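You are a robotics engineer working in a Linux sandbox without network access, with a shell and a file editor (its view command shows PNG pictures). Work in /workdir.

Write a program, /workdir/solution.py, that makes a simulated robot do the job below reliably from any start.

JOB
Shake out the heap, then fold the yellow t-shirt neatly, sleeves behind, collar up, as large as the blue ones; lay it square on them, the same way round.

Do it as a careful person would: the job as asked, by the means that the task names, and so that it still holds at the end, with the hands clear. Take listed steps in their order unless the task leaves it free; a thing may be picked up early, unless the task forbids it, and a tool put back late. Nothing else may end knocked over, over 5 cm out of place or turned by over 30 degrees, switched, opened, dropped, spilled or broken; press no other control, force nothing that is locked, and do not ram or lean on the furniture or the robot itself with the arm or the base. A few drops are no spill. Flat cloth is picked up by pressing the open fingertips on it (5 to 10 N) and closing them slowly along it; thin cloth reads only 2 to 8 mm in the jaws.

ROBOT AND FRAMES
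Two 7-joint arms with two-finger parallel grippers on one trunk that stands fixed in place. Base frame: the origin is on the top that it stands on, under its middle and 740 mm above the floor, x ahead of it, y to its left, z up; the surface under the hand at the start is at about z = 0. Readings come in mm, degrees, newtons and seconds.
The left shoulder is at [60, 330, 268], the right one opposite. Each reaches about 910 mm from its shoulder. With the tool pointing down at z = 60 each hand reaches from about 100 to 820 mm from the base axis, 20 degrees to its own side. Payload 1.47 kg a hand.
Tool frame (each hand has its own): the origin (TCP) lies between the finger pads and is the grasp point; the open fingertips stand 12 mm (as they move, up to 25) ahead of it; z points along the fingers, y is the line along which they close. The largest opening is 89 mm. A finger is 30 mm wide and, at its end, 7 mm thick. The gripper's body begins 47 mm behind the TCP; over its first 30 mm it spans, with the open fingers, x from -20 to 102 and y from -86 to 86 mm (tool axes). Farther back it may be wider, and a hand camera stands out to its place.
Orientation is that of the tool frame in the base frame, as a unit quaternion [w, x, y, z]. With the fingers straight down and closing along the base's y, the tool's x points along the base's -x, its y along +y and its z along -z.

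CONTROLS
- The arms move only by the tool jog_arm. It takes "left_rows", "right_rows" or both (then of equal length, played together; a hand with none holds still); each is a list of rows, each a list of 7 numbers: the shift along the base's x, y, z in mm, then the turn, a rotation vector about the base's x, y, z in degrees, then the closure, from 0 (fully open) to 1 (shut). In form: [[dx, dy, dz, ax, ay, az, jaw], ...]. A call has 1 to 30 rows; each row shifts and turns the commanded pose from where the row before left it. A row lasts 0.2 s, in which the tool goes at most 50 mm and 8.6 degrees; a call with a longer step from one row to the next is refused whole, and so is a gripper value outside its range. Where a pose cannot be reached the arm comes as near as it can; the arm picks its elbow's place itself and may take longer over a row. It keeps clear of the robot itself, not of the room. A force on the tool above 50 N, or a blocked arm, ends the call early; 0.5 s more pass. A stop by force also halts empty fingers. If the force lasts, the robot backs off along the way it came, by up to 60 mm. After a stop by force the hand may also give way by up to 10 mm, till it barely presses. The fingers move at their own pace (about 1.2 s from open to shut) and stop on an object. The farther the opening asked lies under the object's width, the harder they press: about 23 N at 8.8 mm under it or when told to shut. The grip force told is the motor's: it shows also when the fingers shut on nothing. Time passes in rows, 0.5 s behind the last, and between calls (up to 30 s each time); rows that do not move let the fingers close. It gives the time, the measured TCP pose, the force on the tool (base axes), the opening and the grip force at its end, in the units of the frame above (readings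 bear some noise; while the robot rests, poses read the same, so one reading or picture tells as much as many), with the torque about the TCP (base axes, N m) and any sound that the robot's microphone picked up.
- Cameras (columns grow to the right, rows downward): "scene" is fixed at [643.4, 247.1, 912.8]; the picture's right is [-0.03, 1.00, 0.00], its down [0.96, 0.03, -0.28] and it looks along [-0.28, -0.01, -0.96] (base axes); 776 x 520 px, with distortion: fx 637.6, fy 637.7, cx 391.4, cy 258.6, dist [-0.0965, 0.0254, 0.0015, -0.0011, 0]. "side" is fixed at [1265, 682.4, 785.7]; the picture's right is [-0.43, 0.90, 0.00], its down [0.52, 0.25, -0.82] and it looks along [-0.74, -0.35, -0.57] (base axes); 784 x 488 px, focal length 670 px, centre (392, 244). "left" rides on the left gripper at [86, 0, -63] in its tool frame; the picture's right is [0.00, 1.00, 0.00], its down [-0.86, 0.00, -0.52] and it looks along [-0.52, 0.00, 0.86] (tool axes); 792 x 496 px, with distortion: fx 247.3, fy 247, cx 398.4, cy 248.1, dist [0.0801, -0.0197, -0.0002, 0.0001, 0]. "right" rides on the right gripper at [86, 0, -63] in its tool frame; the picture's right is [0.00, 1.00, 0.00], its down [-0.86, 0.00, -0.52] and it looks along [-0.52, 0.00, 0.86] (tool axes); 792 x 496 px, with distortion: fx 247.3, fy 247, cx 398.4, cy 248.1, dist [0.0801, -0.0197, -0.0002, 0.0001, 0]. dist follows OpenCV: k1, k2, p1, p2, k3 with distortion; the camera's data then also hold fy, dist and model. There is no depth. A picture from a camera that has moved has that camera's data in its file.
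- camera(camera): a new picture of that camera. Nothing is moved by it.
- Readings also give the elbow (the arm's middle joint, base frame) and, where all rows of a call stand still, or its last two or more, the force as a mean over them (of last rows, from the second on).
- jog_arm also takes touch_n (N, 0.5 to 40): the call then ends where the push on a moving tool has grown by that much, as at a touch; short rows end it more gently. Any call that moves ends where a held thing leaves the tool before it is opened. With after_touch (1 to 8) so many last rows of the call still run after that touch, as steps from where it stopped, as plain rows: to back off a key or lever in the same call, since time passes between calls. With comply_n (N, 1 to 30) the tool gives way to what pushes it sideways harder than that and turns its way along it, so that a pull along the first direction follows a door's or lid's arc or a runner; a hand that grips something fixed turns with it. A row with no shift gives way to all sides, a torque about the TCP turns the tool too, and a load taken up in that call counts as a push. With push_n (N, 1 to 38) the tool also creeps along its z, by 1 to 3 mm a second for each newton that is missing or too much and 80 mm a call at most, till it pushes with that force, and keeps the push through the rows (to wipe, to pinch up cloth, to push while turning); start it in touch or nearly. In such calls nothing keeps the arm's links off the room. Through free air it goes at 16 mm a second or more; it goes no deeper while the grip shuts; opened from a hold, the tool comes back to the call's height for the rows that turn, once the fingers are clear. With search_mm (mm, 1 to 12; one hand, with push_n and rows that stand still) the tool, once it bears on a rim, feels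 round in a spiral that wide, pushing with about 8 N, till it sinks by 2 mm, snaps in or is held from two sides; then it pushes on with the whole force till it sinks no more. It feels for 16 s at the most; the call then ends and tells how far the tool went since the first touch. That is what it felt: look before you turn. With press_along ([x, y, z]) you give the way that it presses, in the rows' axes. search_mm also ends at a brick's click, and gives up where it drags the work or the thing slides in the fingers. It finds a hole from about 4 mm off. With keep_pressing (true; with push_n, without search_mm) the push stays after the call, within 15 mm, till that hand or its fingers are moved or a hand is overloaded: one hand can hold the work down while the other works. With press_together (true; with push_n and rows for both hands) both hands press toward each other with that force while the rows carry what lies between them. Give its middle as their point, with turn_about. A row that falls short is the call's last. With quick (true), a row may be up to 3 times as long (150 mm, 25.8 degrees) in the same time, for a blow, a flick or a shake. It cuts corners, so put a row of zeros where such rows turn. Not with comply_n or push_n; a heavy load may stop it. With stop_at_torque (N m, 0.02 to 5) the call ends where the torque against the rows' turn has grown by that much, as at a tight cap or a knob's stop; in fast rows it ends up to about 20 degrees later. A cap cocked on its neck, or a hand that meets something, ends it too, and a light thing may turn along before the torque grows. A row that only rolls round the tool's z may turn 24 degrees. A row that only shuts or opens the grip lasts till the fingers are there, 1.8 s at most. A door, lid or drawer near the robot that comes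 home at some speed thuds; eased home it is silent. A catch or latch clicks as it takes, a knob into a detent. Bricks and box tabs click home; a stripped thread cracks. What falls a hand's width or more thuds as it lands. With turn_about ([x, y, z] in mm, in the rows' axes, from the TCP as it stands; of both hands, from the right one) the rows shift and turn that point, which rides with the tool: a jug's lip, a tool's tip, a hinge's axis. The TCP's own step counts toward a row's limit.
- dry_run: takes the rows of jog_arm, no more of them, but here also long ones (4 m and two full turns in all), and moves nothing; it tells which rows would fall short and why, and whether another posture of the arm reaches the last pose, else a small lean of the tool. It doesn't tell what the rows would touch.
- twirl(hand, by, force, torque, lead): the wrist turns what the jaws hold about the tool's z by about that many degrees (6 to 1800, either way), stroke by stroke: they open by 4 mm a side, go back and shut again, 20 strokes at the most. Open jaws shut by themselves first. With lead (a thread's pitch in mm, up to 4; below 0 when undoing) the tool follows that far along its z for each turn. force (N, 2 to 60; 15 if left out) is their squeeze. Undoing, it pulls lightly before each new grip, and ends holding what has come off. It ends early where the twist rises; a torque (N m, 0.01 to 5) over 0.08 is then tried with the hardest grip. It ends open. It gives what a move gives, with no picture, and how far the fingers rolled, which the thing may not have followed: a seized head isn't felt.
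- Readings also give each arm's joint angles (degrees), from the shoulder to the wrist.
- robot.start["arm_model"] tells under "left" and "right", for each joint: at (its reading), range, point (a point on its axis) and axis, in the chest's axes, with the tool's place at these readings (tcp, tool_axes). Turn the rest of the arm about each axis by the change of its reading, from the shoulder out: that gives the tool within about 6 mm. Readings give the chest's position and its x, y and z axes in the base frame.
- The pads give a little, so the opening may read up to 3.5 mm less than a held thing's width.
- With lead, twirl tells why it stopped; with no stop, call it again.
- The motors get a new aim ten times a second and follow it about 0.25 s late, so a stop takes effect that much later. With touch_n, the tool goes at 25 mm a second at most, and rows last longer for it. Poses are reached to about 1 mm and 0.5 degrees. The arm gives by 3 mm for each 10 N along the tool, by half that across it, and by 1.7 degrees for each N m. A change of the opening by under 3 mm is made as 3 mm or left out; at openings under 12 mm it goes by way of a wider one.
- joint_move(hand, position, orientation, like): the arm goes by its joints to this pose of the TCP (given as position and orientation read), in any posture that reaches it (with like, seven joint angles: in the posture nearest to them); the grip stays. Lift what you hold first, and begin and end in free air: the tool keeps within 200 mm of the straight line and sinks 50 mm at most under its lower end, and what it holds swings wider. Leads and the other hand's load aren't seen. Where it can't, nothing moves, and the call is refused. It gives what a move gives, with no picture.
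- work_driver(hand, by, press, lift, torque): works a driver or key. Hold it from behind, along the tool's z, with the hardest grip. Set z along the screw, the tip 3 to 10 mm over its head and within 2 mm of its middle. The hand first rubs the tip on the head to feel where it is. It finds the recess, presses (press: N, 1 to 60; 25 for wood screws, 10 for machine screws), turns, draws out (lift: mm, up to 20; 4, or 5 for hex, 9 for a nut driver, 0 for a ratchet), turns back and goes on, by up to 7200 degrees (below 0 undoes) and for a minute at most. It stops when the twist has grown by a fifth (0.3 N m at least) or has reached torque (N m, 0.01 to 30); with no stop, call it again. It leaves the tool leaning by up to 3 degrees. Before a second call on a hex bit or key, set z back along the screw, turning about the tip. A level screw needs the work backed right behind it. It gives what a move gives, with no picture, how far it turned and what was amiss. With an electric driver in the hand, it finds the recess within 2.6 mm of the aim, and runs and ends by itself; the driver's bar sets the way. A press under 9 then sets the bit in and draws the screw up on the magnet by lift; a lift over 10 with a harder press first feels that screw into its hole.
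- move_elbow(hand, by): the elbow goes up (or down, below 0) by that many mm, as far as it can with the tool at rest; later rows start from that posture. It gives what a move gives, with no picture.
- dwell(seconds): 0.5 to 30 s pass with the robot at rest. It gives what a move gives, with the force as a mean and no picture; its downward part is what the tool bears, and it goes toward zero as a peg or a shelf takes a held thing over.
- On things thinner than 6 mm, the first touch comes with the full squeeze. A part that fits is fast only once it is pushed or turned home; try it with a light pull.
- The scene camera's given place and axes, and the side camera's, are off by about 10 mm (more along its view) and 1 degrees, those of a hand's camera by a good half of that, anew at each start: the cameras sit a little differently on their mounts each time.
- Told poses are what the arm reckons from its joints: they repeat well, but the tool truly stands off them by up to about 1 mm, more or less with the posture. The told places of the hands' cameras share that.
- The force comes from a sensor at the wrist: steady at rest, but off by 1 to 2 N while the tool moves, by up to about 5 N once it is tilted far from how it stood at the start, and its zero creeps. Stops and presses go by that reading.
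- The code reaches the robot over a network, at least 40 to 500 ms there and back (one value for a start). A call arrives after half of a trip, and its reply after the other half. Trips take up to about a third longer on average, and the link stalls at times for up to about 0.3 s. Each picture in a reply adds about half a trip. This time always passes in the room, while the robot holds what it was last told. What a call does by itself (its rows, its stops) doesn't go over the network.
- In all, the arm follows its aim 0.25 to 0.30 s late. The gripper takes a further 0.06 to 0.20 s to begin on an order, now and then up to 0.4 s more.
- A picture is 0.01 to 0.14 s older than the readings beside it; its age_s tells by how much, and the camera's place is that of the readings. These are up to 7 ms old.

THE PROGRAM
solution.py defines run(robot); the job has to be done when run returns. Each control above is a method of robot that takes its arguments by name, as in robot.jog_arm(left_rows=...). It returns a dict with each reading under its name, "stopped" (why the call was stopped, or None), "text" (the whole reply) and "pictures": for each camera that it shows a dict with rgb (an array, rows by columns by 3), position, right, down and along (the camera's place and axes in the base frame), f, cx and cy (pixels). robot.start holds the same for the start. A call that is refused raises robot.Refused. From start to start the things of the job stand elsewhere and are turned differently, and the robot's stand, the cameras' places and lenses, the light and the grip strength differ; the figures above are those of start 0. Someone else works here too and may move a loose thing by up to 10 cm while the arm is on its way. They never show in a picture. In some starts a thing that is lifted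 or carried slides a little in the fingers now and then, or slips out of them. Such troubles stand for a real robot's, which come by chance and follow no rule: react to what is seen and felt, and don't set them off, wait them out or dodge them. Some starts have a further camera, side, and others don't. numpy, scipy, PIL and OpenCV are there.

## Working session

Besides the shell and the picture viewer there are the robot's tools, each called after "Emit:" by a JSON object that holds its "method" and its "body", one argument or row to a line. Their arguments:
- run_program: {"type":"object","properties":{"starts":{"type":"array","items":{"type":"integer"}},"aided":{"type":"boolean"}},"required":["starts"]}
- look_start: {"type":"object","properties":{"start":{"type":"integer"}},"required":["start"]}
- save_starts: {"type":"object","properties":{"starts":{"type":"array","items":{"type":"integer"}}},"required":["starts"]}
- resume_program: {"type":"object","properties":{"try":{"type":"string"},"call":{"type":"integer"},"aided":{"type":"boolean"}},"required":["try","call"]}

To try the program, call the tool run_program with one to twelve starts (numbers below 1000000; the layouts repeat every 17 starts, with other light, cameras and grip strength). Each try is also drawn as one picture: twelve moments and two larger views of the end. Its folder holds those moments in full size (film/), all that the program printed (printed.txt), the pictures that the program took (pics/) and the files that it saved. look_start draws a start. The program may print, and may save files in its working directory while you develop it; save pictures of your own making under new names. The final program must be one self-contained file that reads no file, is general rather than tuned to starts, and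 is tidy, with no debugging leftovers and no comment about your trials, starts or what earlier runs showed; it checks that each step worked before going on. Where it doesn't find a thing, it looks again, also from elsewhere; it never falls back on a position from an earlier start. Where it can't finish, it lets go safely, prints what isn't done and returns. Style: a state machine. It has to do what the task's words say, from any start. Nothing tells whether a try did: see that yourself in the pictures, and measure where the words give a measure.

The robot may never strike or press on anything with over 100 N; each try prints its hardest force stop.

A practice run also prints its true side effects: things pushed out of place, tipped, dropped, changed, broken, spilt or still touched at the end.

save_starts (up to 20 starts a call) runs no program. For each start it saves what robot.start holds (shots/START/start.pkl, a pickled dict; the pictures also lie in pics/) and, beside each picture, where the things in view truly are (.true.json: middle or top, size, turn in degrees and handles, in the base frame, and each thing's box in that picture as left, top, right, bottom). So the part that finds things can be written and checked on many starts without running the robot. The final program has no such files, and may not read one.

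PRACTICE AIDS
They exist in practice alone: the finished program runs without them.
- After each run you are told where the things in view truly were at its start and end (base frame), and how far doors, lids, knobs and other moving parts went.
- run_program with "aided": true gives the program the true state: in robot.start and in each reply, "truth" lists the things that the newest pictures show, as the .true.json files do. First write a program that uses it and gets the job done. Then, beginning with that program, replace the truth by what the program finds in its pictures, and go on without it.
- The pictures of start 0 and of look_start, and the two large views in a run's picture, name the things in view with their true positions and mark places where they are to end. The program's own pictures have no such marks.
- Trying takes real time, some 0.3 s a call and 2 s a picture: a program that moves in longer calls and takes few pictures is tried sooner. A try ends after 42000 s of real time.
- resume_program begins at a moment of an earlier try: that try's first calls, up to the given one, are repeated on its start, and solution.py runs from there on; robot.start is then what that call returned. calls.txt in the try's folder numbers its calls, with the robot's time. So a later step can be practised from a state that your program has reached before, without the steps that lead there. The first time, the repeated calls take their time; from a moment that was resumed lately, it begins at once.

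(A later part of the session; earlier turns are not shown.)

```bash
cd /workdir; cat src/c_body.py src/d_sight.py
```

```text
# ---------------------------------------------------------------- the controls

WIDEST = 89.0
CAMERA_PLACE = np.array([86.0, 0.0, -63.0 - TIP])
CAMERA_AXES = np.array([[0, 1, 0], [-0.857, 0, -0.515], [-0.515, 0, 0.857]])
# The outline of an open finger as its hand's camera sees it, from the middle of its pad.
FINGER_OUTLINE = np.array([(-14.8, 0.4, -18), (-14.8, 0.4, 12), (14.8, 0.4, 12), (14.8, 8.3, 12), (14.8, 8.5, -4)])


def camera_shift(view, opening):
    """How far a hand's camera sits off its told place, in its own axes, by where the dark fingers show."""
    corners = FINGER_OUTLINE + [0, opening / 2, -TIP]
    points = np.concatenate([np.linspace(a, b, 8)[1:-1] for a, b in zip(corners, corners[1:])])
    along = np.repeat(np.diff(corners, axis=0), 6, 0)
    local = (np.r_[points, points * [1, -1, 1]] - CAMERA_PLACE) @ CAMERA_AXES.T
    outward = unit(np.cross(np.r_[along, -along * [1, -1, 1]] @ CAMERA_AXES.T, local))
    shade, shift = np.log(view.rgb.mean(2, dtype=np.float32) + 10), np.zeros(3)
    for step, reach in ((2.5, 2.5), (0.8, 1.0), (0.25, 0.6)):
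        shifts = shift + step * np.array(list(itertools.product(range(-7, 8), repeat=3)))
        smooth = cv2.GaussianBlur(shade, (0, 0), reach)
        beside, on = (cv2.remap(smooth, view.pixels(local - shifts[:, None] + d * outward), None, cv2.INTER_LINEAR)
                      for d in (reach, -reach))
        contrast = np.tanh(beside - on).mean(1)
        shift = shifts[contrast.argmax()]
    return shift * (contrast.max() > 0.3)


def each(value, hand):
    return value[hand] if isinstance(value, dict) else value


def poses(courses, index):
    return {hand: course.pose(index) for hand, course in courses.items()}


class Body:
    """The robot's controls with its newest readings."""

    def __init__(self, robot):
        self.robot, self.now = robot, robot.start
        chest = np.array(robot.start["chest position"], float)
        self.arms = {hand: Arm(robot.start["arm_model"][hand], chest, hand == "left") for hand in HANDS}
        self.opening = {hand: WIDEST for hand in HANDS}
        self.camera_shifts = {hand: camera_shift(View(robot.start["pictures"][hand]), robot.start[hand + "_width"])
                              for hand in HANDS}

    def call(self, control, **arguments):
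        self.now = getattr(self.robot, control)(**arguments)
        return self.now

    def look(self, camera):
        view = View(self.robot.camera(camera=camera)["pictures"][camera])
        view.position += self.camera_shifts.get(camera, np.zeros(3)) @ view.axes
        return view

    def pose(self, hand):
        w, x, y, z = self.now[hand + "_orientation"]
        frame = Rotation.from_quat([x, y, z, w]).as_matrix()
        return self.now[hand + "_position"] + TIP * frame[:, 2], frame

    def posture(self, hand):
        return np.radians(self.now[hand + "_joint angles"])

    def spheres(self, hand):
        return self.arms[hand].spheres(self.posture(hand)[None])[0]

    def width(self, hand):
        return self.now[hand + "_width"]

    def swing(self, hand, goal, splits=3):
        """Go straight by the joints to a posture, in pieces that keep the tool near a straight line."""
        start = self.posture(hand)
        if np.abs(goal - start).max() < 0.02:
            return
        steps = np.linspace(0, 1, 13)[:, None]
        path, frames = self.arms[hand].pose(start + steps * (goal - start))
        direct = (segment_distance(path, path[0], path[-1]).max() < 150
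                  and path[:, 2].min() > min(path[0, 2], path[-1, 2]) - 35)
        if direct or not splits:
            x, y, z, w = Rotation.from_matrix(frames[-1]).as_quat()
            try:
                reply = self.call("joint_move", hand=hand, position=(path[-1] - TIP * frames[-1, :, 2]).tolist(),
                                  orientation=[float(w), float(x), float(y), float(z)],
                                  like=np.degrees(goal).tolist())
            except self.robot.Refused:
                if not splits:
                    Rows(self, [hand]).to({hand: (path[-1], frames[-1])}).play()
                    return
            else:
                if reply["stopped"]:
                    raise Trouble(f"the {hand} arm was stopped: {reply['stopped']}")
                return
        self.swing(hand, (start + goal) / 2, splits - 1)
        self.swing(hand, goal, splits - 1)


class Rows:
    """Rows for one hand or both, built from poses and then played."""

    def __init__(self, body, hands):
        self.body = body
        self.poses = {hand: body.pose(hand) for hand in hands}
        self.opening = {hand: body.opening[hand] for hand in hands}
        self.rows = {hand: [] for hand in hands}

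    def to(self, poses, speed=240.0, opening=None, least=1):
        """Go to the poses at a speed in mm/s, the jaws going evenly to an opening, or each to its own."""
        shifts = {hand: place - self.poses[hand][0] - TIP * (frame - self.poses[hand][1])[:, 2]
                  for hand, (place, frame) in poses.items()}
        turns = {hand: np.degrees(turn_between(self.poses[hand][1], poses[hand][1])) for hand in poses}
        count = max(least, *(int(np.ceil(max(norm(shifts[hand]) * 5 / speed, norm(turns[hand]) / max(8.2, speed / 30))))
                             for hand in poses))
        for hand in poses:
            goal = self.opening[hand] if opening is None else each(opening, hand)
            for gap in np.linspace(self.opening[hand], goal, count + 1)[1:]:
                self.rows[hand].append(np.r_[shifts[hand] / count, turns[hand] / count, 1 - gap / WIDEST])
            self.poses[hand], self.opening[hand] = poses[hand], goal
        return self

    def by(self, shift, speed=240.0, opening=None, least=1):
        """Shift all hands alike, or each by its own shift."""
        return self.to({hand: (place + each(shift, hand), frame) for hand, (place, frame) in self.poses.items()},
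                       speed, opening, least)

    def along(self, courses, keys, speed):
        for key in keys:
            self.to(poses(courses, key), speed)
        return self

    def rest(self, count):
        return self.by(np.zeros(3), least=count)

    def play(self, **options):
        rows = {hand: np.array(rows) for hand, rows in self.rows.items()}
        for first in range(0, len(next(iter(rows.values()))), 30):
            part = {hand: rows[hand][first:first + 30] for hand in rows}
            if any(norm(r[:, :3]).max() > 49.9 or norm(r[:, 3:6]).max() > 8.5 for r in part.values()):
                options["quick"] = True
            reply = self.body.call("jog_arm", **{hand + "_rows": part[hand].tolist() for hand in part}, **options)
            for hand in part:
                reached = part[hand][-1, 6] == part[hand][0, 6] or not reply["stopped"]
                self.body.opening[hand] = (1 - part[hand][-1, 6]) * WIDEST if reached else self.body.width(hand)
            if reply["stopped"] and "touch_n" not in options:
                raise Trouble(f"the move was stopped: {reply['stopped']}")
            if reply["stopped"]:
                return
        for hand, (place, _) in self.poses.items():
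            if "push_n" not in options and norm(self.body.pose(hand)[0] - place) > 45:
                raise Trouble(f"the {hand} hand did not get where it was sent")


# ---------------------------------------------------------------- seeing

FINGER_SPHERES = np.array([(0, side * y, z - TIP, r) for side in (-1, 1)
                           for y, z, r in ((49, 3, 15), (50, -14, 17), (54, -32, 21), (72, -48, 24))]
                          + [(0, 0, -110, 44)], float)
POLE_SPHERES = np.array([(*(np.array(a) + t * np.subtract(b, a)), radius + 8) for a, b, radius in POLE
                         for t in np.linspace(0, 1, int(norm(np.subtract(b, a)) / radius) + 2)])


def tints(rgb, blur=0.8):
    """Warmth (yellow against blue), redness (red against green) and brightness of each pixel."""
    smooth = cv2.GaussianBlur(rgb.astype(np.float32), (0, 0), blur) + 3
    red, green, blue = np.moveaxis(np.log(smooth), -1, 0)
    return (red + green) / 2 - blue, red - green, smooth.mean(2)


def yellowness(rgb):
    """Above 0 on the yellow shirt."""
    warmth, redness, brightness = tints(rgb)
    least = 0.54 - 0.14 * np.clip((35 - brightness) / 20, 0, 1)
    return np.minimum(warmth - least, np.minimum(redness + 0.05, 0.3 + 0.2 * warmth - redness) * 3)


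def blueness(rgb):
    """Above 0 on the blue shirts."""
    warmth, redness, _ = tints(rgb, 1.2)
    return np.minimum(-0.09 - warmth, -0.1 - redness)


def grey_warmth(warmth, redness, brightness):
    """The warmth of grey things in a picture: the colder of its two peaks, grey and wood."""
    usable = (brightness > 45) & (brightness < 235) & (redness > -0.2)
    counts, edges = np.histogram(warmth[usable], bins=120, range=(-0.4, 0.8))
    counts, levels = np.sqrt(ndi.gaussian_filter1d(counts.astype(float), 2.5)), (edges[1:] + edges[:-1]) / 2
    wood = ndi.maximum_filter1d(np.r_[counts[27:], np.zeros(27)], 11)
    score = (counts + 0.05 * counts.max()) * (wood + 0.25 * counts.max()) * np.exp(-((levels - 0.04) / 0.3) ** 2)
    return levels[score.argmax()]


def find_room(views, bases):
    """Fit the table's outline to the wood in the views; the walls are where no veined floor shows beyond it."""
    step = 6
    line = np.arange(-1410, 1411, step)
    cells = np.stack([*np.meshgrid(line, line, indexing="ij"), np.zeros((len(line),) * 2)], -1)
    wood, plain, veins = np.zeros((3,) + cells.shape[:2], np.float32)
    for view in views:
        warmth, redness, brightness = tints(view.rgb, 1.2)
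        warmth = warmth - grey_warmth(warmth, redness, brightness)
        telling = (brightness > 35) & (warmth > -0.2) & (warmth < 0.8) & (redness > -0.25)
        votes = np.where(telling, np.where(warmth > 0.135, 1, -1), 0).astype(np.float32)
        shade = np.log(view.rgb.mean(2, dtype=np.float32) + 5)
        grain = np.abs(cv2.GaussianBlur(shade, (0, 0), 1.5) - cv2.GaussianBlur(shade, (0, 0), 4))
        grain = cv2.medianBlur(np.clip(grain * 3000, 0, 255).astype(np.uint8), 31).astype(np.float32)
        pixels = view.project(cells)
        votes = cv2.remap(votes, pixels, None, cv2.INTER_NEAREST) * (norm(cells - view.position) < 3 * view.position[2])
        wood += votes > 0
        plain += votes < 0
        veins += (votes < 0) * cv2.remap(grain, pixels, None, cv2.INTER_NEAREST)
    score = np.where(wood > 0, 1, np.where(plain > 0, -0.6, 0)).astype(np.float32)
    fits = []
    for angle in np.arange(180.0):
        turned = cv2.warpAffine(score, cv2.getRotationMatrix2D((len(line) // 2,) * 2, -angle, 1), score.shape)
        inside = cv2.boxFilter(turned, -1, (int(TABLE_DEPTH / step), int(TABLE_LENGTH / step)),
                               normalize=False, borderType=cv2.BORDER_CONSTANT)
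        for base in bases:
            inside[np.abs(line - base @ heading(angle)) > TABLE_LENGTH / 2 - 30] = -1e8
            inside[:, np.abs(line - base @ heading(angle + 90)) > TABLE_DEPTH / 2 - 30] = -1e8
        i, j = np.unravel_index(inside.argmax(), inside.shape)
        fits.append((inside[i, j], angle, line[i], line[j]))
    _, angle, middle_u, middle_v = max(fits)
    u, v = cells @ heading(angle) - middle_u, cells @ heading(angle + 90) - middle_v
    known = (plain > 0) & (wood == 0)

    def floor_share(beyond, beside):
        strip = known & (beyond > 30) & (beyond < 300) & beside
        return (veins[strip] > 25 * plain[strip]).sum() / (50 + strip.sum())

    side = np.sign(sum(s * (floor_share(s * u - TABLE_LENGTH / 2, np.abs(v) < 300)
                            - floor_share(s * v - TABLE_DEPTH / 2, np.abs(u) < TABLE_LENGTH / 2)) for s in (1, -1))) or 1
    return Room(angle - 180 * (side < 0), side * middle_u + TABLE_LENGTH / 2, side * middle_v + TABLE_DEPTH / 2)


def unhidden(eye, points, spheres):
    """Whether each point can be seen from the eye past the spheres (x, y, z, radius). Eyes may be many."""
    rays = points - eye[..., None, :]
    length = norm(rays)[..., None]
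    centres = spheres[..., :3] - eye[..., None, :]
    along = rays @ np.swapaxes(centres, -1, -2) / length
    nearest = np.clip(along, 0, length)
    squares = (centres ** 2).sum(-1)[..., None, :] - 2 * along * nearest + nearest ** 2
    return (squares > spheres[..., None, :, 3] ** 2).all(-1)


def with_radii(centres, radii):
    return np.concatenate([centres, np.broadcast_to(radii[:, None], centres.shape[:-1] + (1,))], -1)


def own_blinds(centres, position, frame):
    """The spheres of an arm that can stand before its own hand camera."""
    fingers = position[..., None, :] + FINGER_SPHERES[:, :3] @ np.swapaxes(frame, -1, -2)
    return np.concatenate([with_radii(centres[..., :WRIST, :], RADII[:WRIST] + 10),
                           with_radii(fingers, FINGER_SPHERES[:, 3])], -2)


class Grid:
    """Level cells; columns run along the base's x, rows along its y."""

    def __init__(self, origin, step):
        self.origin, self.step = origin, step

    def index(self, points):
        return (np.asarray(points)[..., :2] - self.origin[:2]) / self.step

    def place(self, indices):
        indices = np.asarray(indices, float)
        return np.concatenate([self.origin[:2] + indices * self.step, 0 * indices[..., :1]], -1)

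    def at(self, values, points):
        column, row = np.moveaxis(self.index(points), -1, 0)
        found = ndi.map_coordinates(values, [np.ravel(row), np.ravel(column)], order=1, mode="nearest")
        return found.reshape(row.shape)


class Chart(Grid):
    """A square as seen from above, put together from views, the most trusted first.
    What it shows is taken to lie at a height over the table or, if draped, over the table and the pile."""

    def __init__(self, centre, half, views, room, height, draped=True, step=2.0):
        super().__init__(at_height(centre, height) - [half, half, 0], step)
        line = np.arange(int(2 * half / step) // 5 * 5) * step
        self.cells = self.origin + np.stack([*np.meshgrid(line, line), np.zeros((len(line),) * 2)], -1)
        self.cells[..., 2] += draped * room.ground(self.cells)
        self.near_table = room.on_table(self.cells) > -70
        self.source = np.full(self.cells.shape[:2], -1)
        self.layers = []
        coarse = self.cells[2::5, 2::5]
        for index, view in enumerate(views):
            pixels = view.project(self.cells)
            clear = unhidden(view.position, coarse.reshape(-1, 3), view.blinds).reshape(coarse.shape[:2])
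            if view.position[2] > SHELF_HEIGHT:
                for level in (SHELF_HEIGHT, min(SHELF_HEIGHT + 200, view.position[2])):
                    crossing = coarse + (view.position - coarse) * level / view.position[2]
                    clear &= crossing @ room.axes[1] < room.wall - SHELF_DEPTH - 15
            seen = np.kron(clear, np.ones((5, 5), bool))
            seen &= view.holds(pixels)
            self.source[seen & (self.source < 0)] = index
            self.layers.append((view, pixels))

    def merged(self, measure, unknown=-1):
        """A measure of the pictures, laid out on the chart."""
        layers = [cv2.remap(measure(view.rgb), pixels, None, cv2.INTER_LINEAR) for view, pixels in self.layers]
        merged = np.full_like(layers[0], unknown)
        for index, values in enumerate(layers):
            merged[self.source == index] = values[self.source == index]
        return merged

    def outline(self, colour, least=4000.0):
        """The outline of the largest patch of a colour, or None."""
        mask = largest_patch((self.merged(colour) > 0) & self.near_table)
        return Outline(self, mask) if mask.sum() * self.step ** 2 > least else None

    def hidden(self, points):
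        """Whether no view shows these points."""
        return self.at(np.pad(self.source[1:-1, 1:-1] < 0, 1, constant_values=True).astype(float), points) > 0


def largest_patch(mask):
    labels, count = ndi.label(ndi.binary_opening(mask, iterations=1))
    if not count:
        return np.zeros_like(mask)
    return ndi.binary_fill_holes(labels == np.bincount(labels.ravel())[1:].argmax() + 1)


class Outline:
    """The outline of a patch on a grid: its rim in steps of about 8 mm, with the way inward at each."""

    def __init__(self, grid, mask):
        self.grid, self.mask = grid, mask
        self.area = mask.sum() * grid.step ** 2
        inner, outer = (cv2.distanceTransform(m.astype(np.uint8), cv2.DIST_L2, 5) for m in (mask, ~mask))
        self.depth = (inner - outer - mask + 0.5) * grid.step
        stride = int(8 / grid.step)
        self.points = grid.place(np.argwhere(mask[::stride, ::stride])[:, ::-1] * stride)
        self.centre = self.points.mean(0)
        contour = max(cv2.findContours(mask.astype(np.uint8), cv2.RETR_EXTERNAL, cv2.CHAIN_APPROX_NONE)[0], key=len)
        line = ndi.gaussian_filter1d(grid.place(contour[::-1, 0]), 3.5 / grid.step, axis=0, mode="wrap")
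        line = np.r_[line, line[:1]]
        along = np.r_[0, np.cumsum(norm(np.diff(line, axis=0)))]
        steps = np.linspace(0, along[-1], max(int(along[-1] / 8), 8), endpoint=False)
        self.rim = np.stack([np.interp(steps, along, column) for column in line.T], 1)
        self.inward = np.cross(UP, unit(ndi.gaussian_filter1d(self.rim, 2.2, axis=0, order=1, mode="wrap")))

    def inside(self, points):
        """How far inside the outline the points lie."""
        return self.grid.at(self.depth, points)

    def extent(self, start, direction):
        """How far the patch reaches from a point in a direction."""
        steps = np.arange(0, 400.0)
        return np.max(steps[self.inside(start + steps[:, None] * direction) > 0], initial=0)

    def box(self, eye=None, height=0.0):
        """The rectangle along the patch's four edges. An eye beyond an edge also sees the flank under it."""
        angle = cv2.minAreaRect(self.rim[:, :2].astype(np.float32))[2]
        for _ in range(3):
            frame, edges, slopes = Frame(self.centre, angle), [], []
            for outward in heading(angle + np.array([-90.0, 0, 90, 180])):
                out, along = (self.rim - frame.origin) @ outward, (self.rim - frame.origin) @ np.cross(UP, outward)
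                on_edge = (out > 0) & (np.abs(along - (along.max() + along.min()) / 2) < 0.36 * np.ptp(along))
                edges.append(np.percentile(out[on_edge], 60))
                slopes.append(np.polyfit(along[on_edge], out[on_edge], 1)[0])
                if eye is not None:
                    edges[-1] -= max((eye - frame.origin) @ outward - edges[-1], 0) * height / eye[2]
            angle -= np.degrees(np.median(slopes))
        right, top, left, bottom = edges
        return Box(frame.at([(right - left) / 2, (top - bottom) / 2]), frame.angle, [right + left, top + bottom], height)

    def features(self):
        """The shape as seen from each point of the rim, in that point's own axes."""
        count = len(self.rim)
        axes = np.stack([self.inward, np.cross(self.inward, UP)], 1)
        steps = np.array([2, 4, 7, 12, 20, 34])
        steps = np.r_[steps, -steps]
        neighbours = self.rim[(np.arange(count)[:, None] + steps) % count] - self.rim[:, None]
        neighbours = neighbours @ np.swapaxes(axes, 1, 2) / (4.0 * np.abs(steps)[:, None])
        radii = np.repeat([45.0, 95, 170, 270, 390], 9)
        fan = heading(np.outer([34, 30, 26, 20, 15], np.arange(-4, 5)).ravel())[:, :2] * radii[:, None]
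        around = np.tanh(self.inside(self.rim[:, None] + fan @ axes) / (0.3 * radii))
        middle = (axes @ (self.centre - self.rim)[..., None])[..., 0] / 120
        whole = np.tile([self.area / 4e4 - 2.7, count / 50 - 3.5], (count, 1))
        return np.c_[neighbours.reshape(count, -1), around, middle, whole].astype(np.float32)


# The right half of the flat shirt's outline, from the middle of the hem.
HEM, ARMPIT, CUFF, SLEEVE_TIP = (170, 0), (170, 265), (206, 260), (262, 340)
SHOULDER_TIP, NECK_SIDE, NAPE = (149, 427), (54, 473), (0, 462)
LENGTH = NECK_SIDE[1]


def pattern(folds=None):
    """Points round the flat shirt. Folds tell for each side (1, -1) that is folded in how far out the fold lies."""
    halves = []
    for side in (1, -1):
        corners = [HEM, ARMPIT, CUFF, SLEEVE_TIP, SHOULDER_TIP]
        if folds and side in folds:
            corners = [(folds[side], 0), (folds[side], np.interp(folds[side], *zip(NECK_SIDE, SHOULDER_TIP)))]
        corners = np.array([(0, 0), *corners, NECK_SIDE, NAPE]) * [side, 1]
        halves += [np.linspace(a, b, int(norm(b - a) / 15) + 1, endpoint=False) for a, b in zip(corners, corners[1:])]
    return np.concatenate(halves)


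def fit_pattern(outline, points, guesses):
    """The frame near one of the guesses in which the points lie best on the outline."""
    def depths(pose):
        return np.r_[outline.inside(Frame([pose[0], pose[1], 0], pose[2] / 3).at(points)), 0.3 * (pose - first)]

    fits = []
    for guess in guesses:
        pose = first = np.r_[guess.origin[:2], 3 * guess.angle]
        for scale in (40, 7):
            fit = least_squares(depths, pose, loss="cauchy", f_scale=scale, max_nfev=25,
                                jac=lambda p: np.stack([depths(p + d) - depths(p - d) for d in np.eye(3)], 1) / 2)
            pose = fit.x
        fits.append((fit.cost, pose))
    pose = min(fits, key=lambda fit: fit[0])[1]
    return Frame([pose[0], pose[1], 0], pose[2] / 3)


def find_collar(views, frame, neck, height, play=24):
    """Look for the dark band of the front neckline under a point of the frame. Gives its contrast and its shift."""
    arc = np.radians(np.arange(-60, 61, 6.0))
    normal = np.stack([np.sin(arc), -np.cos(arc)], 1)
    shifts = np.stack(np.meshgrid(*[np.arange(-play, play + 1, 2.0)] * 2), -1).reshape(-1, 2)
    best = (0.0, np.zeros(2))
    for view in views:
        probes = frame.at(neck + 70 * normal[::4]) + height * UP
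        pixels = view.project(probes)
        if not (unhidden(view.position, probes, view.blinds).all() and view.holds(pixels).all()):
            continue
        shade = np.log(cv2.GaussianBlur(view.rgb.mean(2, dtype=np.float32), (0, 0), 1.1) + 5)
        for radius in (50, 58, 66):
            rings = [np.add(neck, [0, radius - 64]) + shifts[:, None] + (radius + d) * normal for d in (-11, 0, 11)]
            inner, band, outer = (cv2.remap(shade, view.project(frame.at(ring) + height * UP), None, cv2.INTER_LINEAR)
                                  for ring in rings)
            contrast = np.clip(np.minimum(inner, outer) - band, -0.1, 0.12).mean(1)
            best = max(best, (contrast.max(), shifts[contrast.argmax()]), key=lambda found: found[0])
    return best
```

```bash
cd /workdir; cat src/e_moves.py
```

```text
# ---------------------------------------------------------------- moving the hands

PINCH_FORCE, TAUT = 5.0, 3.5
DEPTH = 11.0                # how far inside an edge the middle of the jaws is set
HOVER = 105.0
STEEPEST = 54.0             # the most that the tool may lean in a pinch


class Reach:
    """A coarse table of how hard it is for a hand to be at a place, with its best lean."""
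    LEVELS = np.array([5, 140, 280, 420, 560, 700])
    LINE = np.arange(-960, 961, 40.0)

    def __init__(self, planner, hand):
        arm = planner.arms[hand]
        self.base = arm.base
        cells = np.stack(np.meshgrid(self.LINE, self.LINE, self.LEVELS, indexing="ij"), -1)
        near = (norm(cells[..., :2]) < 960) & (planner.room.on_table(cells + arm.base) > -330)
        away = cells[near]
        costs = np.full(len(away), 40.0)
        for extra, swivel in ((0, 0), (25, 0), (-25, 0), (0, 0.6), (0, -0.6), (0, 1.1), (0, -1.1)):
            hard = (costs > 2) & (norm(away) < (850 if swivel else 1200))
            low, around = away[hard, 2] < 100, bearing(away[hard])
            lean = np.minimum(easy_lean(away[hard]) + extra, np.where(low, STEEPEST, 90))
            q, miss = arm.postures(away[hard] + arm.base, tool_down(around, lean, around), swivel)
            strain = planner.strain(hand, q, miss, planner.columns[other(hand)])
            costs[hard] = np.minimum(costs[hard], strain + (lean / np.where(low, 25, 70)) ** 2 + 2 * swivel ** 2)
        self.costs = np.full(near.shape, 40.0)
        self.costs[near] = np.minimum(costs + (np.maximum(240 - norm(away[:, :2]), 0) / 55) ** 2, 40)

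    def cost(self, points):
        x, y, z = np.moveaxis(points - self.base, -1, 0)
        index = [(x - self.LINE[0]) / 40, (y - self.LINE[0]) / 40, np.interp(z, self.LEVELS, range(len(self.LEVELS)))]
        return ndi.map_coordinates(self.costs, np.reshape(index, (3, -1)), order=1, mode="nearest").reshape(x.shape)

    def path_cost(self, paths):
        """The worst cost along paths (..., stages, 3); the arm cannot sweep through the pole."""
        away = paths - self.base
        beside, beyond = away @ np.cross(UP, -self.base) > 0, away @ unit(-self.base) > norm(self.base) - 40
        swept = (beside[..., 1:] != beside[..., :-1]) & (beyond[..., 1:] | beyond[..., :-1])
        return self.cost(paths).max(-1) + 40 * swept.any(-1)

    def bones(self, points):
        """Roughly where the arm is, from the upper arm to the gripper, with its hand at these points."""
        away, shoulder = points - self.base, self.base + 268 * UP
        lean = np.radians(easy_lean(away))[..., None]
        back = np.cos(lean) * UP - np.sin(lean) * unit(away * [1, 1, 0])
        wrist = points + 272 * back
        span = wrist - shoulder
        rise = np.sqrt(np.maximum(345 ** 2 - norm(span) ** 2 / 4, 0))[..., None]
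        elbow = shoulder + 0.46 * span + rise * unit(UP - unit(span) * unit(span)[..., 2:])
        return np.stack([(shoulder + elbow) / 2, elbow, (2 * elbow + wrist) / 3, (elbow + 2 * wrist) / 3, wrist,
                         points + 170 * back, points + 70 * back], -2)


class Grip:
    """A grasp of an edge with all its layers: one finger stands on the cloth and stays there,
    the other is set down beside the cloth and sweeps the edge against the first."""

    def __init__(self, edge, outward, depth=DEPTH, play=15.0):
        self.outward, self.opening, self.play = unit(at_height(outward, 0)), 2 * depth + 12, play
        self.middle = edge - depth * self.outward
        self.held = self.middle - 0.4 * self.opening * self.outward

    def yaws(self, base):
        """The tool's yaws that close the jaws across the edge, the easier first. A tool that has to lean
        far must close across its lean instead, so that both fingers touch."""
        radial = bearing(self.held - base)
        turn = wrap(2 * (bearing(self.outward) + 90 - radial)) / 2
        allowed = np.interp(easy_lean(self.middle - base), [3, 15, 35], [90, 45, 12])
        if allowed < 90:
            return [radial + np.clip(turn, -allowed, allowed)]
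        return [radial + turn, radial + turn - np.copysign(180, turn)]

    def keys(self, yaw, base):
        pitch = min(22 + easy_lean(self.middle - base), STEEPEST)
        lean = -6 * (self.outward @ heading(yaw + 90)) * heading(yaw + 90)
        return [Key(self.middle + UP * HOVER, yaw, 12, pitch + 10, self.play + 10, lean),
                Key(self.middle, yaw, 0, pitch, self.play, lean)]


def lean_apart(keys):
    """Where two hands come close, point their fingers toward each other so that the wrists have room."""
    for pair in zip(*keys.values()) if len(keys) == 2 else ():
        for key, partner in (pair, pair[::-1]):
            toward = (partner.position - key.position) * [1, 1, 0]
            lean = np.clip((230 - norm(toward)) / 5, 0, 18) * unit(toward)
            key.lean = key.lean + (lean if key.roll else (lean @ heading(key.yaw)) * heading(key.yaw))


class Handler:
    """Moves the hands about, looks with them, pinches cloth and lets it go."""

    def __init__(self, body, room):
        self.body, self.room = body, room
        self.planner = Planner(body.arms, room)
        self.rng = self.planner.rng
        self.reach = {hand: Reach(self.planner, hand) for hand in HANDS}
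        self.bases = {hand: arm.base for hand, arm in body.arms.items()}
        self.posts = [(np.zeros(3), 46.0)] + [(base, 52.0) for base in self.bases.values()]
        self.stance = None      # the postures of the last look

    def free(self, points, overlap=0.0):
        """How far the points lie from the walls and the robot's feet, and from the table's edges and the pile,
        which they may overlap by so much."""
        gaps = [norm((points - post)[..., :2]) - radius - 12 for post, radius in self.posts]
        return np.minimum.reduce(gaps + [self.room.from_walls(points), self.room.on_table(points) + 0.7 * overlap,
                                         self.room.pile.outside(points) + overlap])

    def pair_cost(self, left, right):
        """How hard it is for the two hands to go along these paths (..., stages, 3) without the arms meeting."""
        cost = np.array(self.reach["left"].path_cost(left) + self.reach["right"].path_cost(right))
        near = cost < 40
        left, right = self.reach["left"].bones(left[near]), self.reach["right"].bones(right[near])
        cost[near] += (np.maximum(175 - sphere_gaps(left, 0, right, 0).min((1, 2)), 0) / 20) ** 2
        return cost

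    # ---- going about with empty hands

    def steps(self, goals):
        """Joint moves that bring the hands to these postures in turn; where they block each other, one steps aside."""
        body, planner = self.body, self.planner

        def orders():
            yield list(goals.items())
            yield list(goals.items())[::-1]
            for hand in HANDS * 3:
                busy = np.linspace(body.posture(other(hand)), goals[other(hand)], 5)
                refuge = self.aside(hand, busy, False)
                if refuge is not None:
                    yield [(hand, refuge), (other(hand), goals[other(hand)]), (hand, goals[hand])]
            for hand, last in zip(HANDS * 4, np.repeat(HANDS * 2, 2)):
                yield [*((arm, planner.tucked(arm)) for arm in (hand, other(hand))),
                       *((arm, goals[arm]) for arm in (other(last), last))]

        for order in orders():
            stands = {hand: body.posture(hand) for hand in HANDS}
            steps = []
            for hand, goal in order:
                if np.abs(goal - stands[hand]).max() < 0.02:
                    continue
                others = body.arms[other(hand)].spheres(stands[other(hand)][None])[0]
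                clear = planner.clearance(hand, goal[None], others)[0] > 4
                route = planner.route(hand, stands[hand], goal, others, HOVER) if clear else None
                if route is None:
                    break
                steps += [(hand, posture) for posture in route]
                stands[hand] = goal
            else:
                return steps
        raise Trouble("there is no free way for the arms")

    def travel(self, goals):
        """Bring empty hands to these postures, planning anew where an arm comes out otherwise than asked."""
        goals = {**{hand: self.body.posture(hand) for hand in HANDS}, **goals}
        for _ in range(4):
            for hand, posture in self.steps(goals):
                self.body.swing(hand, posture)
                arrived = posture is goals[hand] or np.array_equal(posture, goals[hand])
                if arrived:
                    goals[hand] = self.body.posture(hand)
                if np.abs(self.body.posture(hand) - posture).max() > 0.2:
                    break
            else:
                return
        raise Trouble("the arms do not take the postures asked")

    def resting(self, hand, count):
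        """Postures in which an empty hand may wait, its present one first, and their misses."""
        arm, rng = self.body.arms[hand], self.rng
        around = rng.uniform(-150, 150, count)
        places = arm.base + heading(around) * rng.uniform(220, 500, (count, 1)) + UP * rng.uniform(180, 310, (count, 1))
        q, miss = arm.postures(places, tool_down(around + rng.uniform(-60, 60, count)), rng.normal(0, 0.3, count))
        q[0], miss[0] = self.body.posture(hand), 0
        return q, miss

    def aside(self, hand, postures, carrying=True):
        """A posture for an idle hand, clear of the other arm in these postures and of what hangs from it; or None."""
        arm, now = self.body.arms[hand], self.body.posture(hand)
        q, miss = self.resting(hand, 250)
        busy = self.body.arms[other(hand)].spheres(np.r_[postures, (postures[1:] + postures[:-1]) / 2])[:, 4:]
        cloth = np.array([at_height(p, z) for p in busy[:, -1] for z in np.arange(0, p[2], 130)])
        centres = arm.spheres(q)[:, 4:]
        gap = sphere_gaps(centres, RADII[4:], busy.reshape(-1, 3), np.tile(RADII[4:], len(busy))).min(1)
        brush = sphere_gaps(centres, RADII[4:], cloth, 0).min(1) if carrying else np.inf
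        strain = self.planner.strain(hand, q, miss)
        cost = strain + (np.maximum(70 - gap, 0) / 20) ** 2 + (np.maximum(150 - brush, 0) / 50) ** 2 + self.effort(now, q)
        cost[0] -= 1
        best = cost.argmin()
        return q[best] if gap[best] > 20 and strain[best] < 10 else None

    @staticmethod
    def effort(start, goals):
        """How far the postures are from the start; swinging the whole arm round counts most, above all past the pole."""
        past_pole = (goals[..., 0] + 0.7 * goals[..., 2] > 1.85) != (start[0] + 0.7 * start[2] > 1.85)
        return 0.5 * np.abs(goals - start).max(-1) + 0.8 * (goals[..., 0] - start[0]) ** 2 + 4 * past_pole

    def lookout(self, hand, points, weights, others, watcher=None):
        """A posture in which the hand's camera sees the most of the points, from as steeply above as can be."""
        arm, count = self.body.arms[hand], 260
        middle = np.average(points, 0, weights + 1e-6)
        size = np.clip(norm(points - middle).max(), 170, 330)
        eyes = middle + self.rng.normal(size=(count, 3)) * [130, 130, 0]
        eyes += (arm.base - middle) * self.rng.uniform(0, 0.7, (count, 1)) ** 2
        eyes[:, 2] = size * self.rng.uniform(1.15, 1.9, count).clip(260 / size, 600 / size)
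        level = tool_down(bearing(eyes - arm.base) + self.rng.uniform(-130, 130, count))
        aim = unit(middle + self.rng.normal(size=(count, 3)) * [40, 40, 0] - eyes)
        pivot = np.cross(level @ unit([-0.33, 0, 0.94]), aim)
        frames = spin(unit(pivot) * np.arcsin(norm(pivot))[:, None]) @ level
        places = eyes - frames @ CAMERA_PLACE
        q, miss = arm.postures(places, frames, self.rng.normal(0, 0.3, count))
        if watcher is not None:
            # The second arm may as well stay where it is, or step aside, if it cannot see more.
            q[:40], miss[:40] = self.resting(hand, 40)
            places[:40], frames[:40] = arm.pose(q[:40])
            eyes = places + frames @ CAMERA_PLACE
        centres = arm.spheres(q)
        local = (points - eyes[:, None]) @ frames @ CAMERA_AXES.T
        seen = (np.abs(local[..., 0]) < 1.35 * local[..., 2]) & (np.abs(local[..., 1]) < 0.9 * local[..., 2])
        seen &= unhidden(eyes, points, own_blinds(centres, places, frames))
        seen &= unhidden(eyes, points, np.r_[POLE_SPHERES, with_radii(others, RADII + 12)])
        steep = np.abs(unit(eyes[:, None] - points)[..., 2])
        strain = self.planner.strain(hand, q, miss, others)
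        cost = (strain + 100 * (strain > 5) + 0.5 * self.effort(self.body.posture(hand), q)
                + 12 * np.average(1 - seen * steep ** 1.5, 1, weights + 1e-6) + 30 * (places[:, 2] < 175))
        if watcher is not None:
            eye, watched = watcher
            cost += 25 * (~unhidden(np.tile(eye, (count, 1)), watched, with_radii(centres, RADII + 20))).mean(1)
        best = cost.argmin()
        return cost[best], q[best], eyes[best], seen[best]

    def view(self, camera):
        """A new picture, with the spheres that may hide things in it."""
        view = self.body.look(camera)
        view.blinds = np.concatenate([POLE_SPHERES] + [
            own_blinds(self.body.spheres(hand), *self.body.pose(hand)) if hand == camera
            else with_radii(self.body.spheres(hand), RADII + 14) for hand in HANDS])
        return view

    def survey(self, points):
        """Views of the points from both hands and from the scene camera, the best first."""
        points = points[self.rng.permutation(len(points))[:90]]
        ones = np.ones(len(points))
        for _ in range(5):
            found = {hand: self.lookout(hand, points, ones, self.planner.columns[other(hand)]) for hand in HANDS}
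            first = min(HANDS, key=lambda hand: found[hand][0])
            _, posture, eye, seen = found[first]
            others = self.body.arms[first].spheres(posture[None])[0]
            cost, second = self.lookout(other(first), points, ones + 5 * ~seen, others, (eye, points))[:2]
            if cost < 100:
                return self.views_from({other(first): second, first: posture})
        raise Trouble("the hands find no place to look from")

    def views_from(self, stance):
        """The views with the arms in these postures; that of the arm named last comes first."""
        self.travel(stance)
        self.stance = stance
        return [self.view(camera) for camera in (*reversed(stance), "scene")]

    # ---- pinching and carrying

    def plan(self, keys):
        """Courses along the keys of one hand or both, or None."""
        lean_apart(keys)
        for order in [list(keys), list(keys)[::-1]][:len(keys)]:
            courses, others = {}, self.planner.columns[other(order[0])]
            if len(keys) == 2:
                others = np.array([np.r_[others[:GRIPPER], key.position + TOOL_SPHERES[:, :3] @ key.frame().T]
                                   for key in keys[order[1]]])
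            for hand in order:
                courses[hand] = self.planner.shape(hand, keys[hand], others)
                if not courses[hand].ok:
                    break
                others = self.body.arms[hand].spheres(courses[hand].postures)
            else:
                return courses
            if len(courses) == 1:
                return None
        return None

    def plan_any(self, options, keys_for):
        """The best grips and courses among options, which hold a grip and its aim for each hand; or None."""
        found = []
        for option in options:
            grips = {hand: grip for hand, (grip, _) in option.items()}
            for yaws in itertools.product(*(grip.yaws(self.bases[hand]) for hand, grip in grips.items())):
                courses = self.plan({hand: keys_for(*option[hand], yaw, self.bases[hand]) for hand, yaw in zip(option, yaws)})
                if courses:
                    found.append((sum(course.cost for course in courses.values()), grips, courses))
            if found:
                return min(found, key=lambda plan: plan[0])[1:]
        return None

    def hands_for(self, jobs):
        """Ways to give one or two jobs, each a grip and its aim, to the hands: the easier first, with its cost."""
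        places = np.array([[grip.middle] for grip, _ in jobs])
        if len(jobs) == 1:
            ways = [(self.reach[hand].path_cost(places[0]), {hand: jobs[0]}) for hand in HANDS]
        else:
            ways = zip(self.pair_cost(places, places[::-1]), (dict(zip(HANDS, jobs)), dict(zip(HANDS, jobs[::-1]))))
        return sorted((way for way in ways if way[0] < 38), key=lambda way: way[0])

    def approach(self, courses):
        """Bring the hands to the courses' first key, and an idle one out of the way."""
        goals = {hand: course.postures[0] for hand, course in courses.items()}
        if len(courses) == 1:
            (hand, course), = courses.items()
            goals = {other(hand): self.aside(other(hand), course.postures), **goals}
            if goals[other(hand)] is None:
                raise Trouble("there is no place for the idle arm")
        self.travel(goals)
        if not self.can_follow(courses, 0):
            raise Trouble("the arms cannot do the move from the postures they took")

    def can_follow(self, courses, first):
        """Whether the arms can go on from where they are through the courses' keys from this one on."""
        others = None
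        for hand, course in courses.items():
            positions, frames = (np.r_[[now], keys[first:]] for now, keys in zip(self.body.pose(hand), (course.positions, course.frames)))
            strain, postures = self.planner.roll(hand, self.body.posture(hand)[None], positions[None], frames[None], others)
            if strain[0] > 14:
                return False
            others = self.body.arms[hand].spheres(postures[0])
        return True

    def pinch(self, grips, courses):
        """Come down to the courses' second key, press lightly and shut the jaws."""
        down, openings = poses(courses, 1), {hand: grip.opening for hand, grip in grips.items()}
        near = {hand: (place + np.abs(frame[2, :2]) @ [15, openings[hand] / 2] * UP, frame)
                for hand, (place, frame) in down.items()}
        above = {hand: (place + 25 * UP, frame) for hand, (place, frame) in near.items()}
        Rows(self.body, courses).to(above, 150, openings, 3).to(near, 125).play()
        inward = {hand: frame[:, 1] * (frame[:, 1] @ (grips[hand].held - grips[hand].middle)) * [1, 1, 0]
                  for hand, (_, frame) in down.items()}
        Rows(self.body, courses).rest(3).by(inward, opening=0.0).play(push_n=PINCH_FORCE, press_along=[0, 0, -1])
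        self.check_hold(courses)

    def stretch(self, courses, key):
        """Move the hands apart toward a key till the cloth is taut, and narrow the courses to that span.
        If the arms cannot go on so close together, one of them lets go."""
        rows = Rows(self.body, courses)
        rows.by({hand: course.positions[key] - course.positions[key - 1] for hand, course in courses.items()}, 50)
        rows.play(touch_n=TAUT)
        span = norm(self.body.pose("left")[0] - self.body.pose("right")[0]) - 8 * bool(self.body.now["stopped"])
        planned = {hand: course.positions for hand, course in courses.items()}
        middle = sum(planned.values()) / 2
        for hand, course in courses.items():
            course.positions = middle + unit(planned[hand] - middle) * span / 2
        if not self.can_follow(courses, key):
            Rows(self.body, [min(HANDS, key=self.body.width)]).by(0 * UP, opening=40.0).play()
            for hand, course in courses.items():
                course.positions = planned[hand]

    def check_hold(self, hands):
        for hand in hands:
            if self.body.width(hand) < 1.0:
                raise Trouble(f"the {hand} hand holds no cloth")

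    def let_go(self, courses):
        """Open a little, stroke the pinched cloth flat on the way to the last key but one, and leave by the last."""
        gap = max(self.body.width(hand) for hand in courses) + 24
        (Rows(self.body, courses).by(0.6 * UP, opening=gap, least=2).by(0.4 * UP)
         .to(poses(courses, -2), 120).to(poses(courses, -1), 250).by(10 * UP, opening=WIDEST).play())

    def let_go_anywhere(self):
        """After a trouble: lower what hangs from the hands, open them and rise clear of the table."""
        body = self.body
        busy = [hand for hand in HANDS if body.opening[hand] < WIDEST - 5 or body.pose(hand)[0][2] < HOVER - 15]
        if not busy:
            return
        for lowering in (True, False):
            places = {hand: body.pose(hand)[0] for hand in busy}
            shifts = {hand: self.vertical(hand, HOVER + 25 - z if (z > HOVER + 25) == lowering else 0.0)
                      for hand, (_, _, z) in places.items()}
            if lowering:
                Rows(body, busy).by(shifts).by(3 * UP, opening=60.0, least=4).play()
            else:
                Rows(body, busy).by(shifts, 150).by(3 * UP, opening=WIDEST, least=2).play()

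    def vertical(self, hand, wanted):
        """As much of a shift straight up or down as the arm has room for."""
        place, frame = self.body.pose(hand)
        posture, others = self.body.posture(hand)[None], self.body.spheres(other(hand))
        allowed = max(self.planner.strain(hand, posture, 0, others)[0] + 2, 12)
        shares = np.linspace(0, 1, 6)
        positions = place + shares[:, None, None] * np.array([0 * UP, wanted * UP])
        worst = self.planner.roll(hand, np.repeat(posture, 6, 0), positions, np.tile(frame, (6, 2, 1, 1)), others)[0]
        return np.max(shares[worst < allowed], initial=0) * wanted * UP
```

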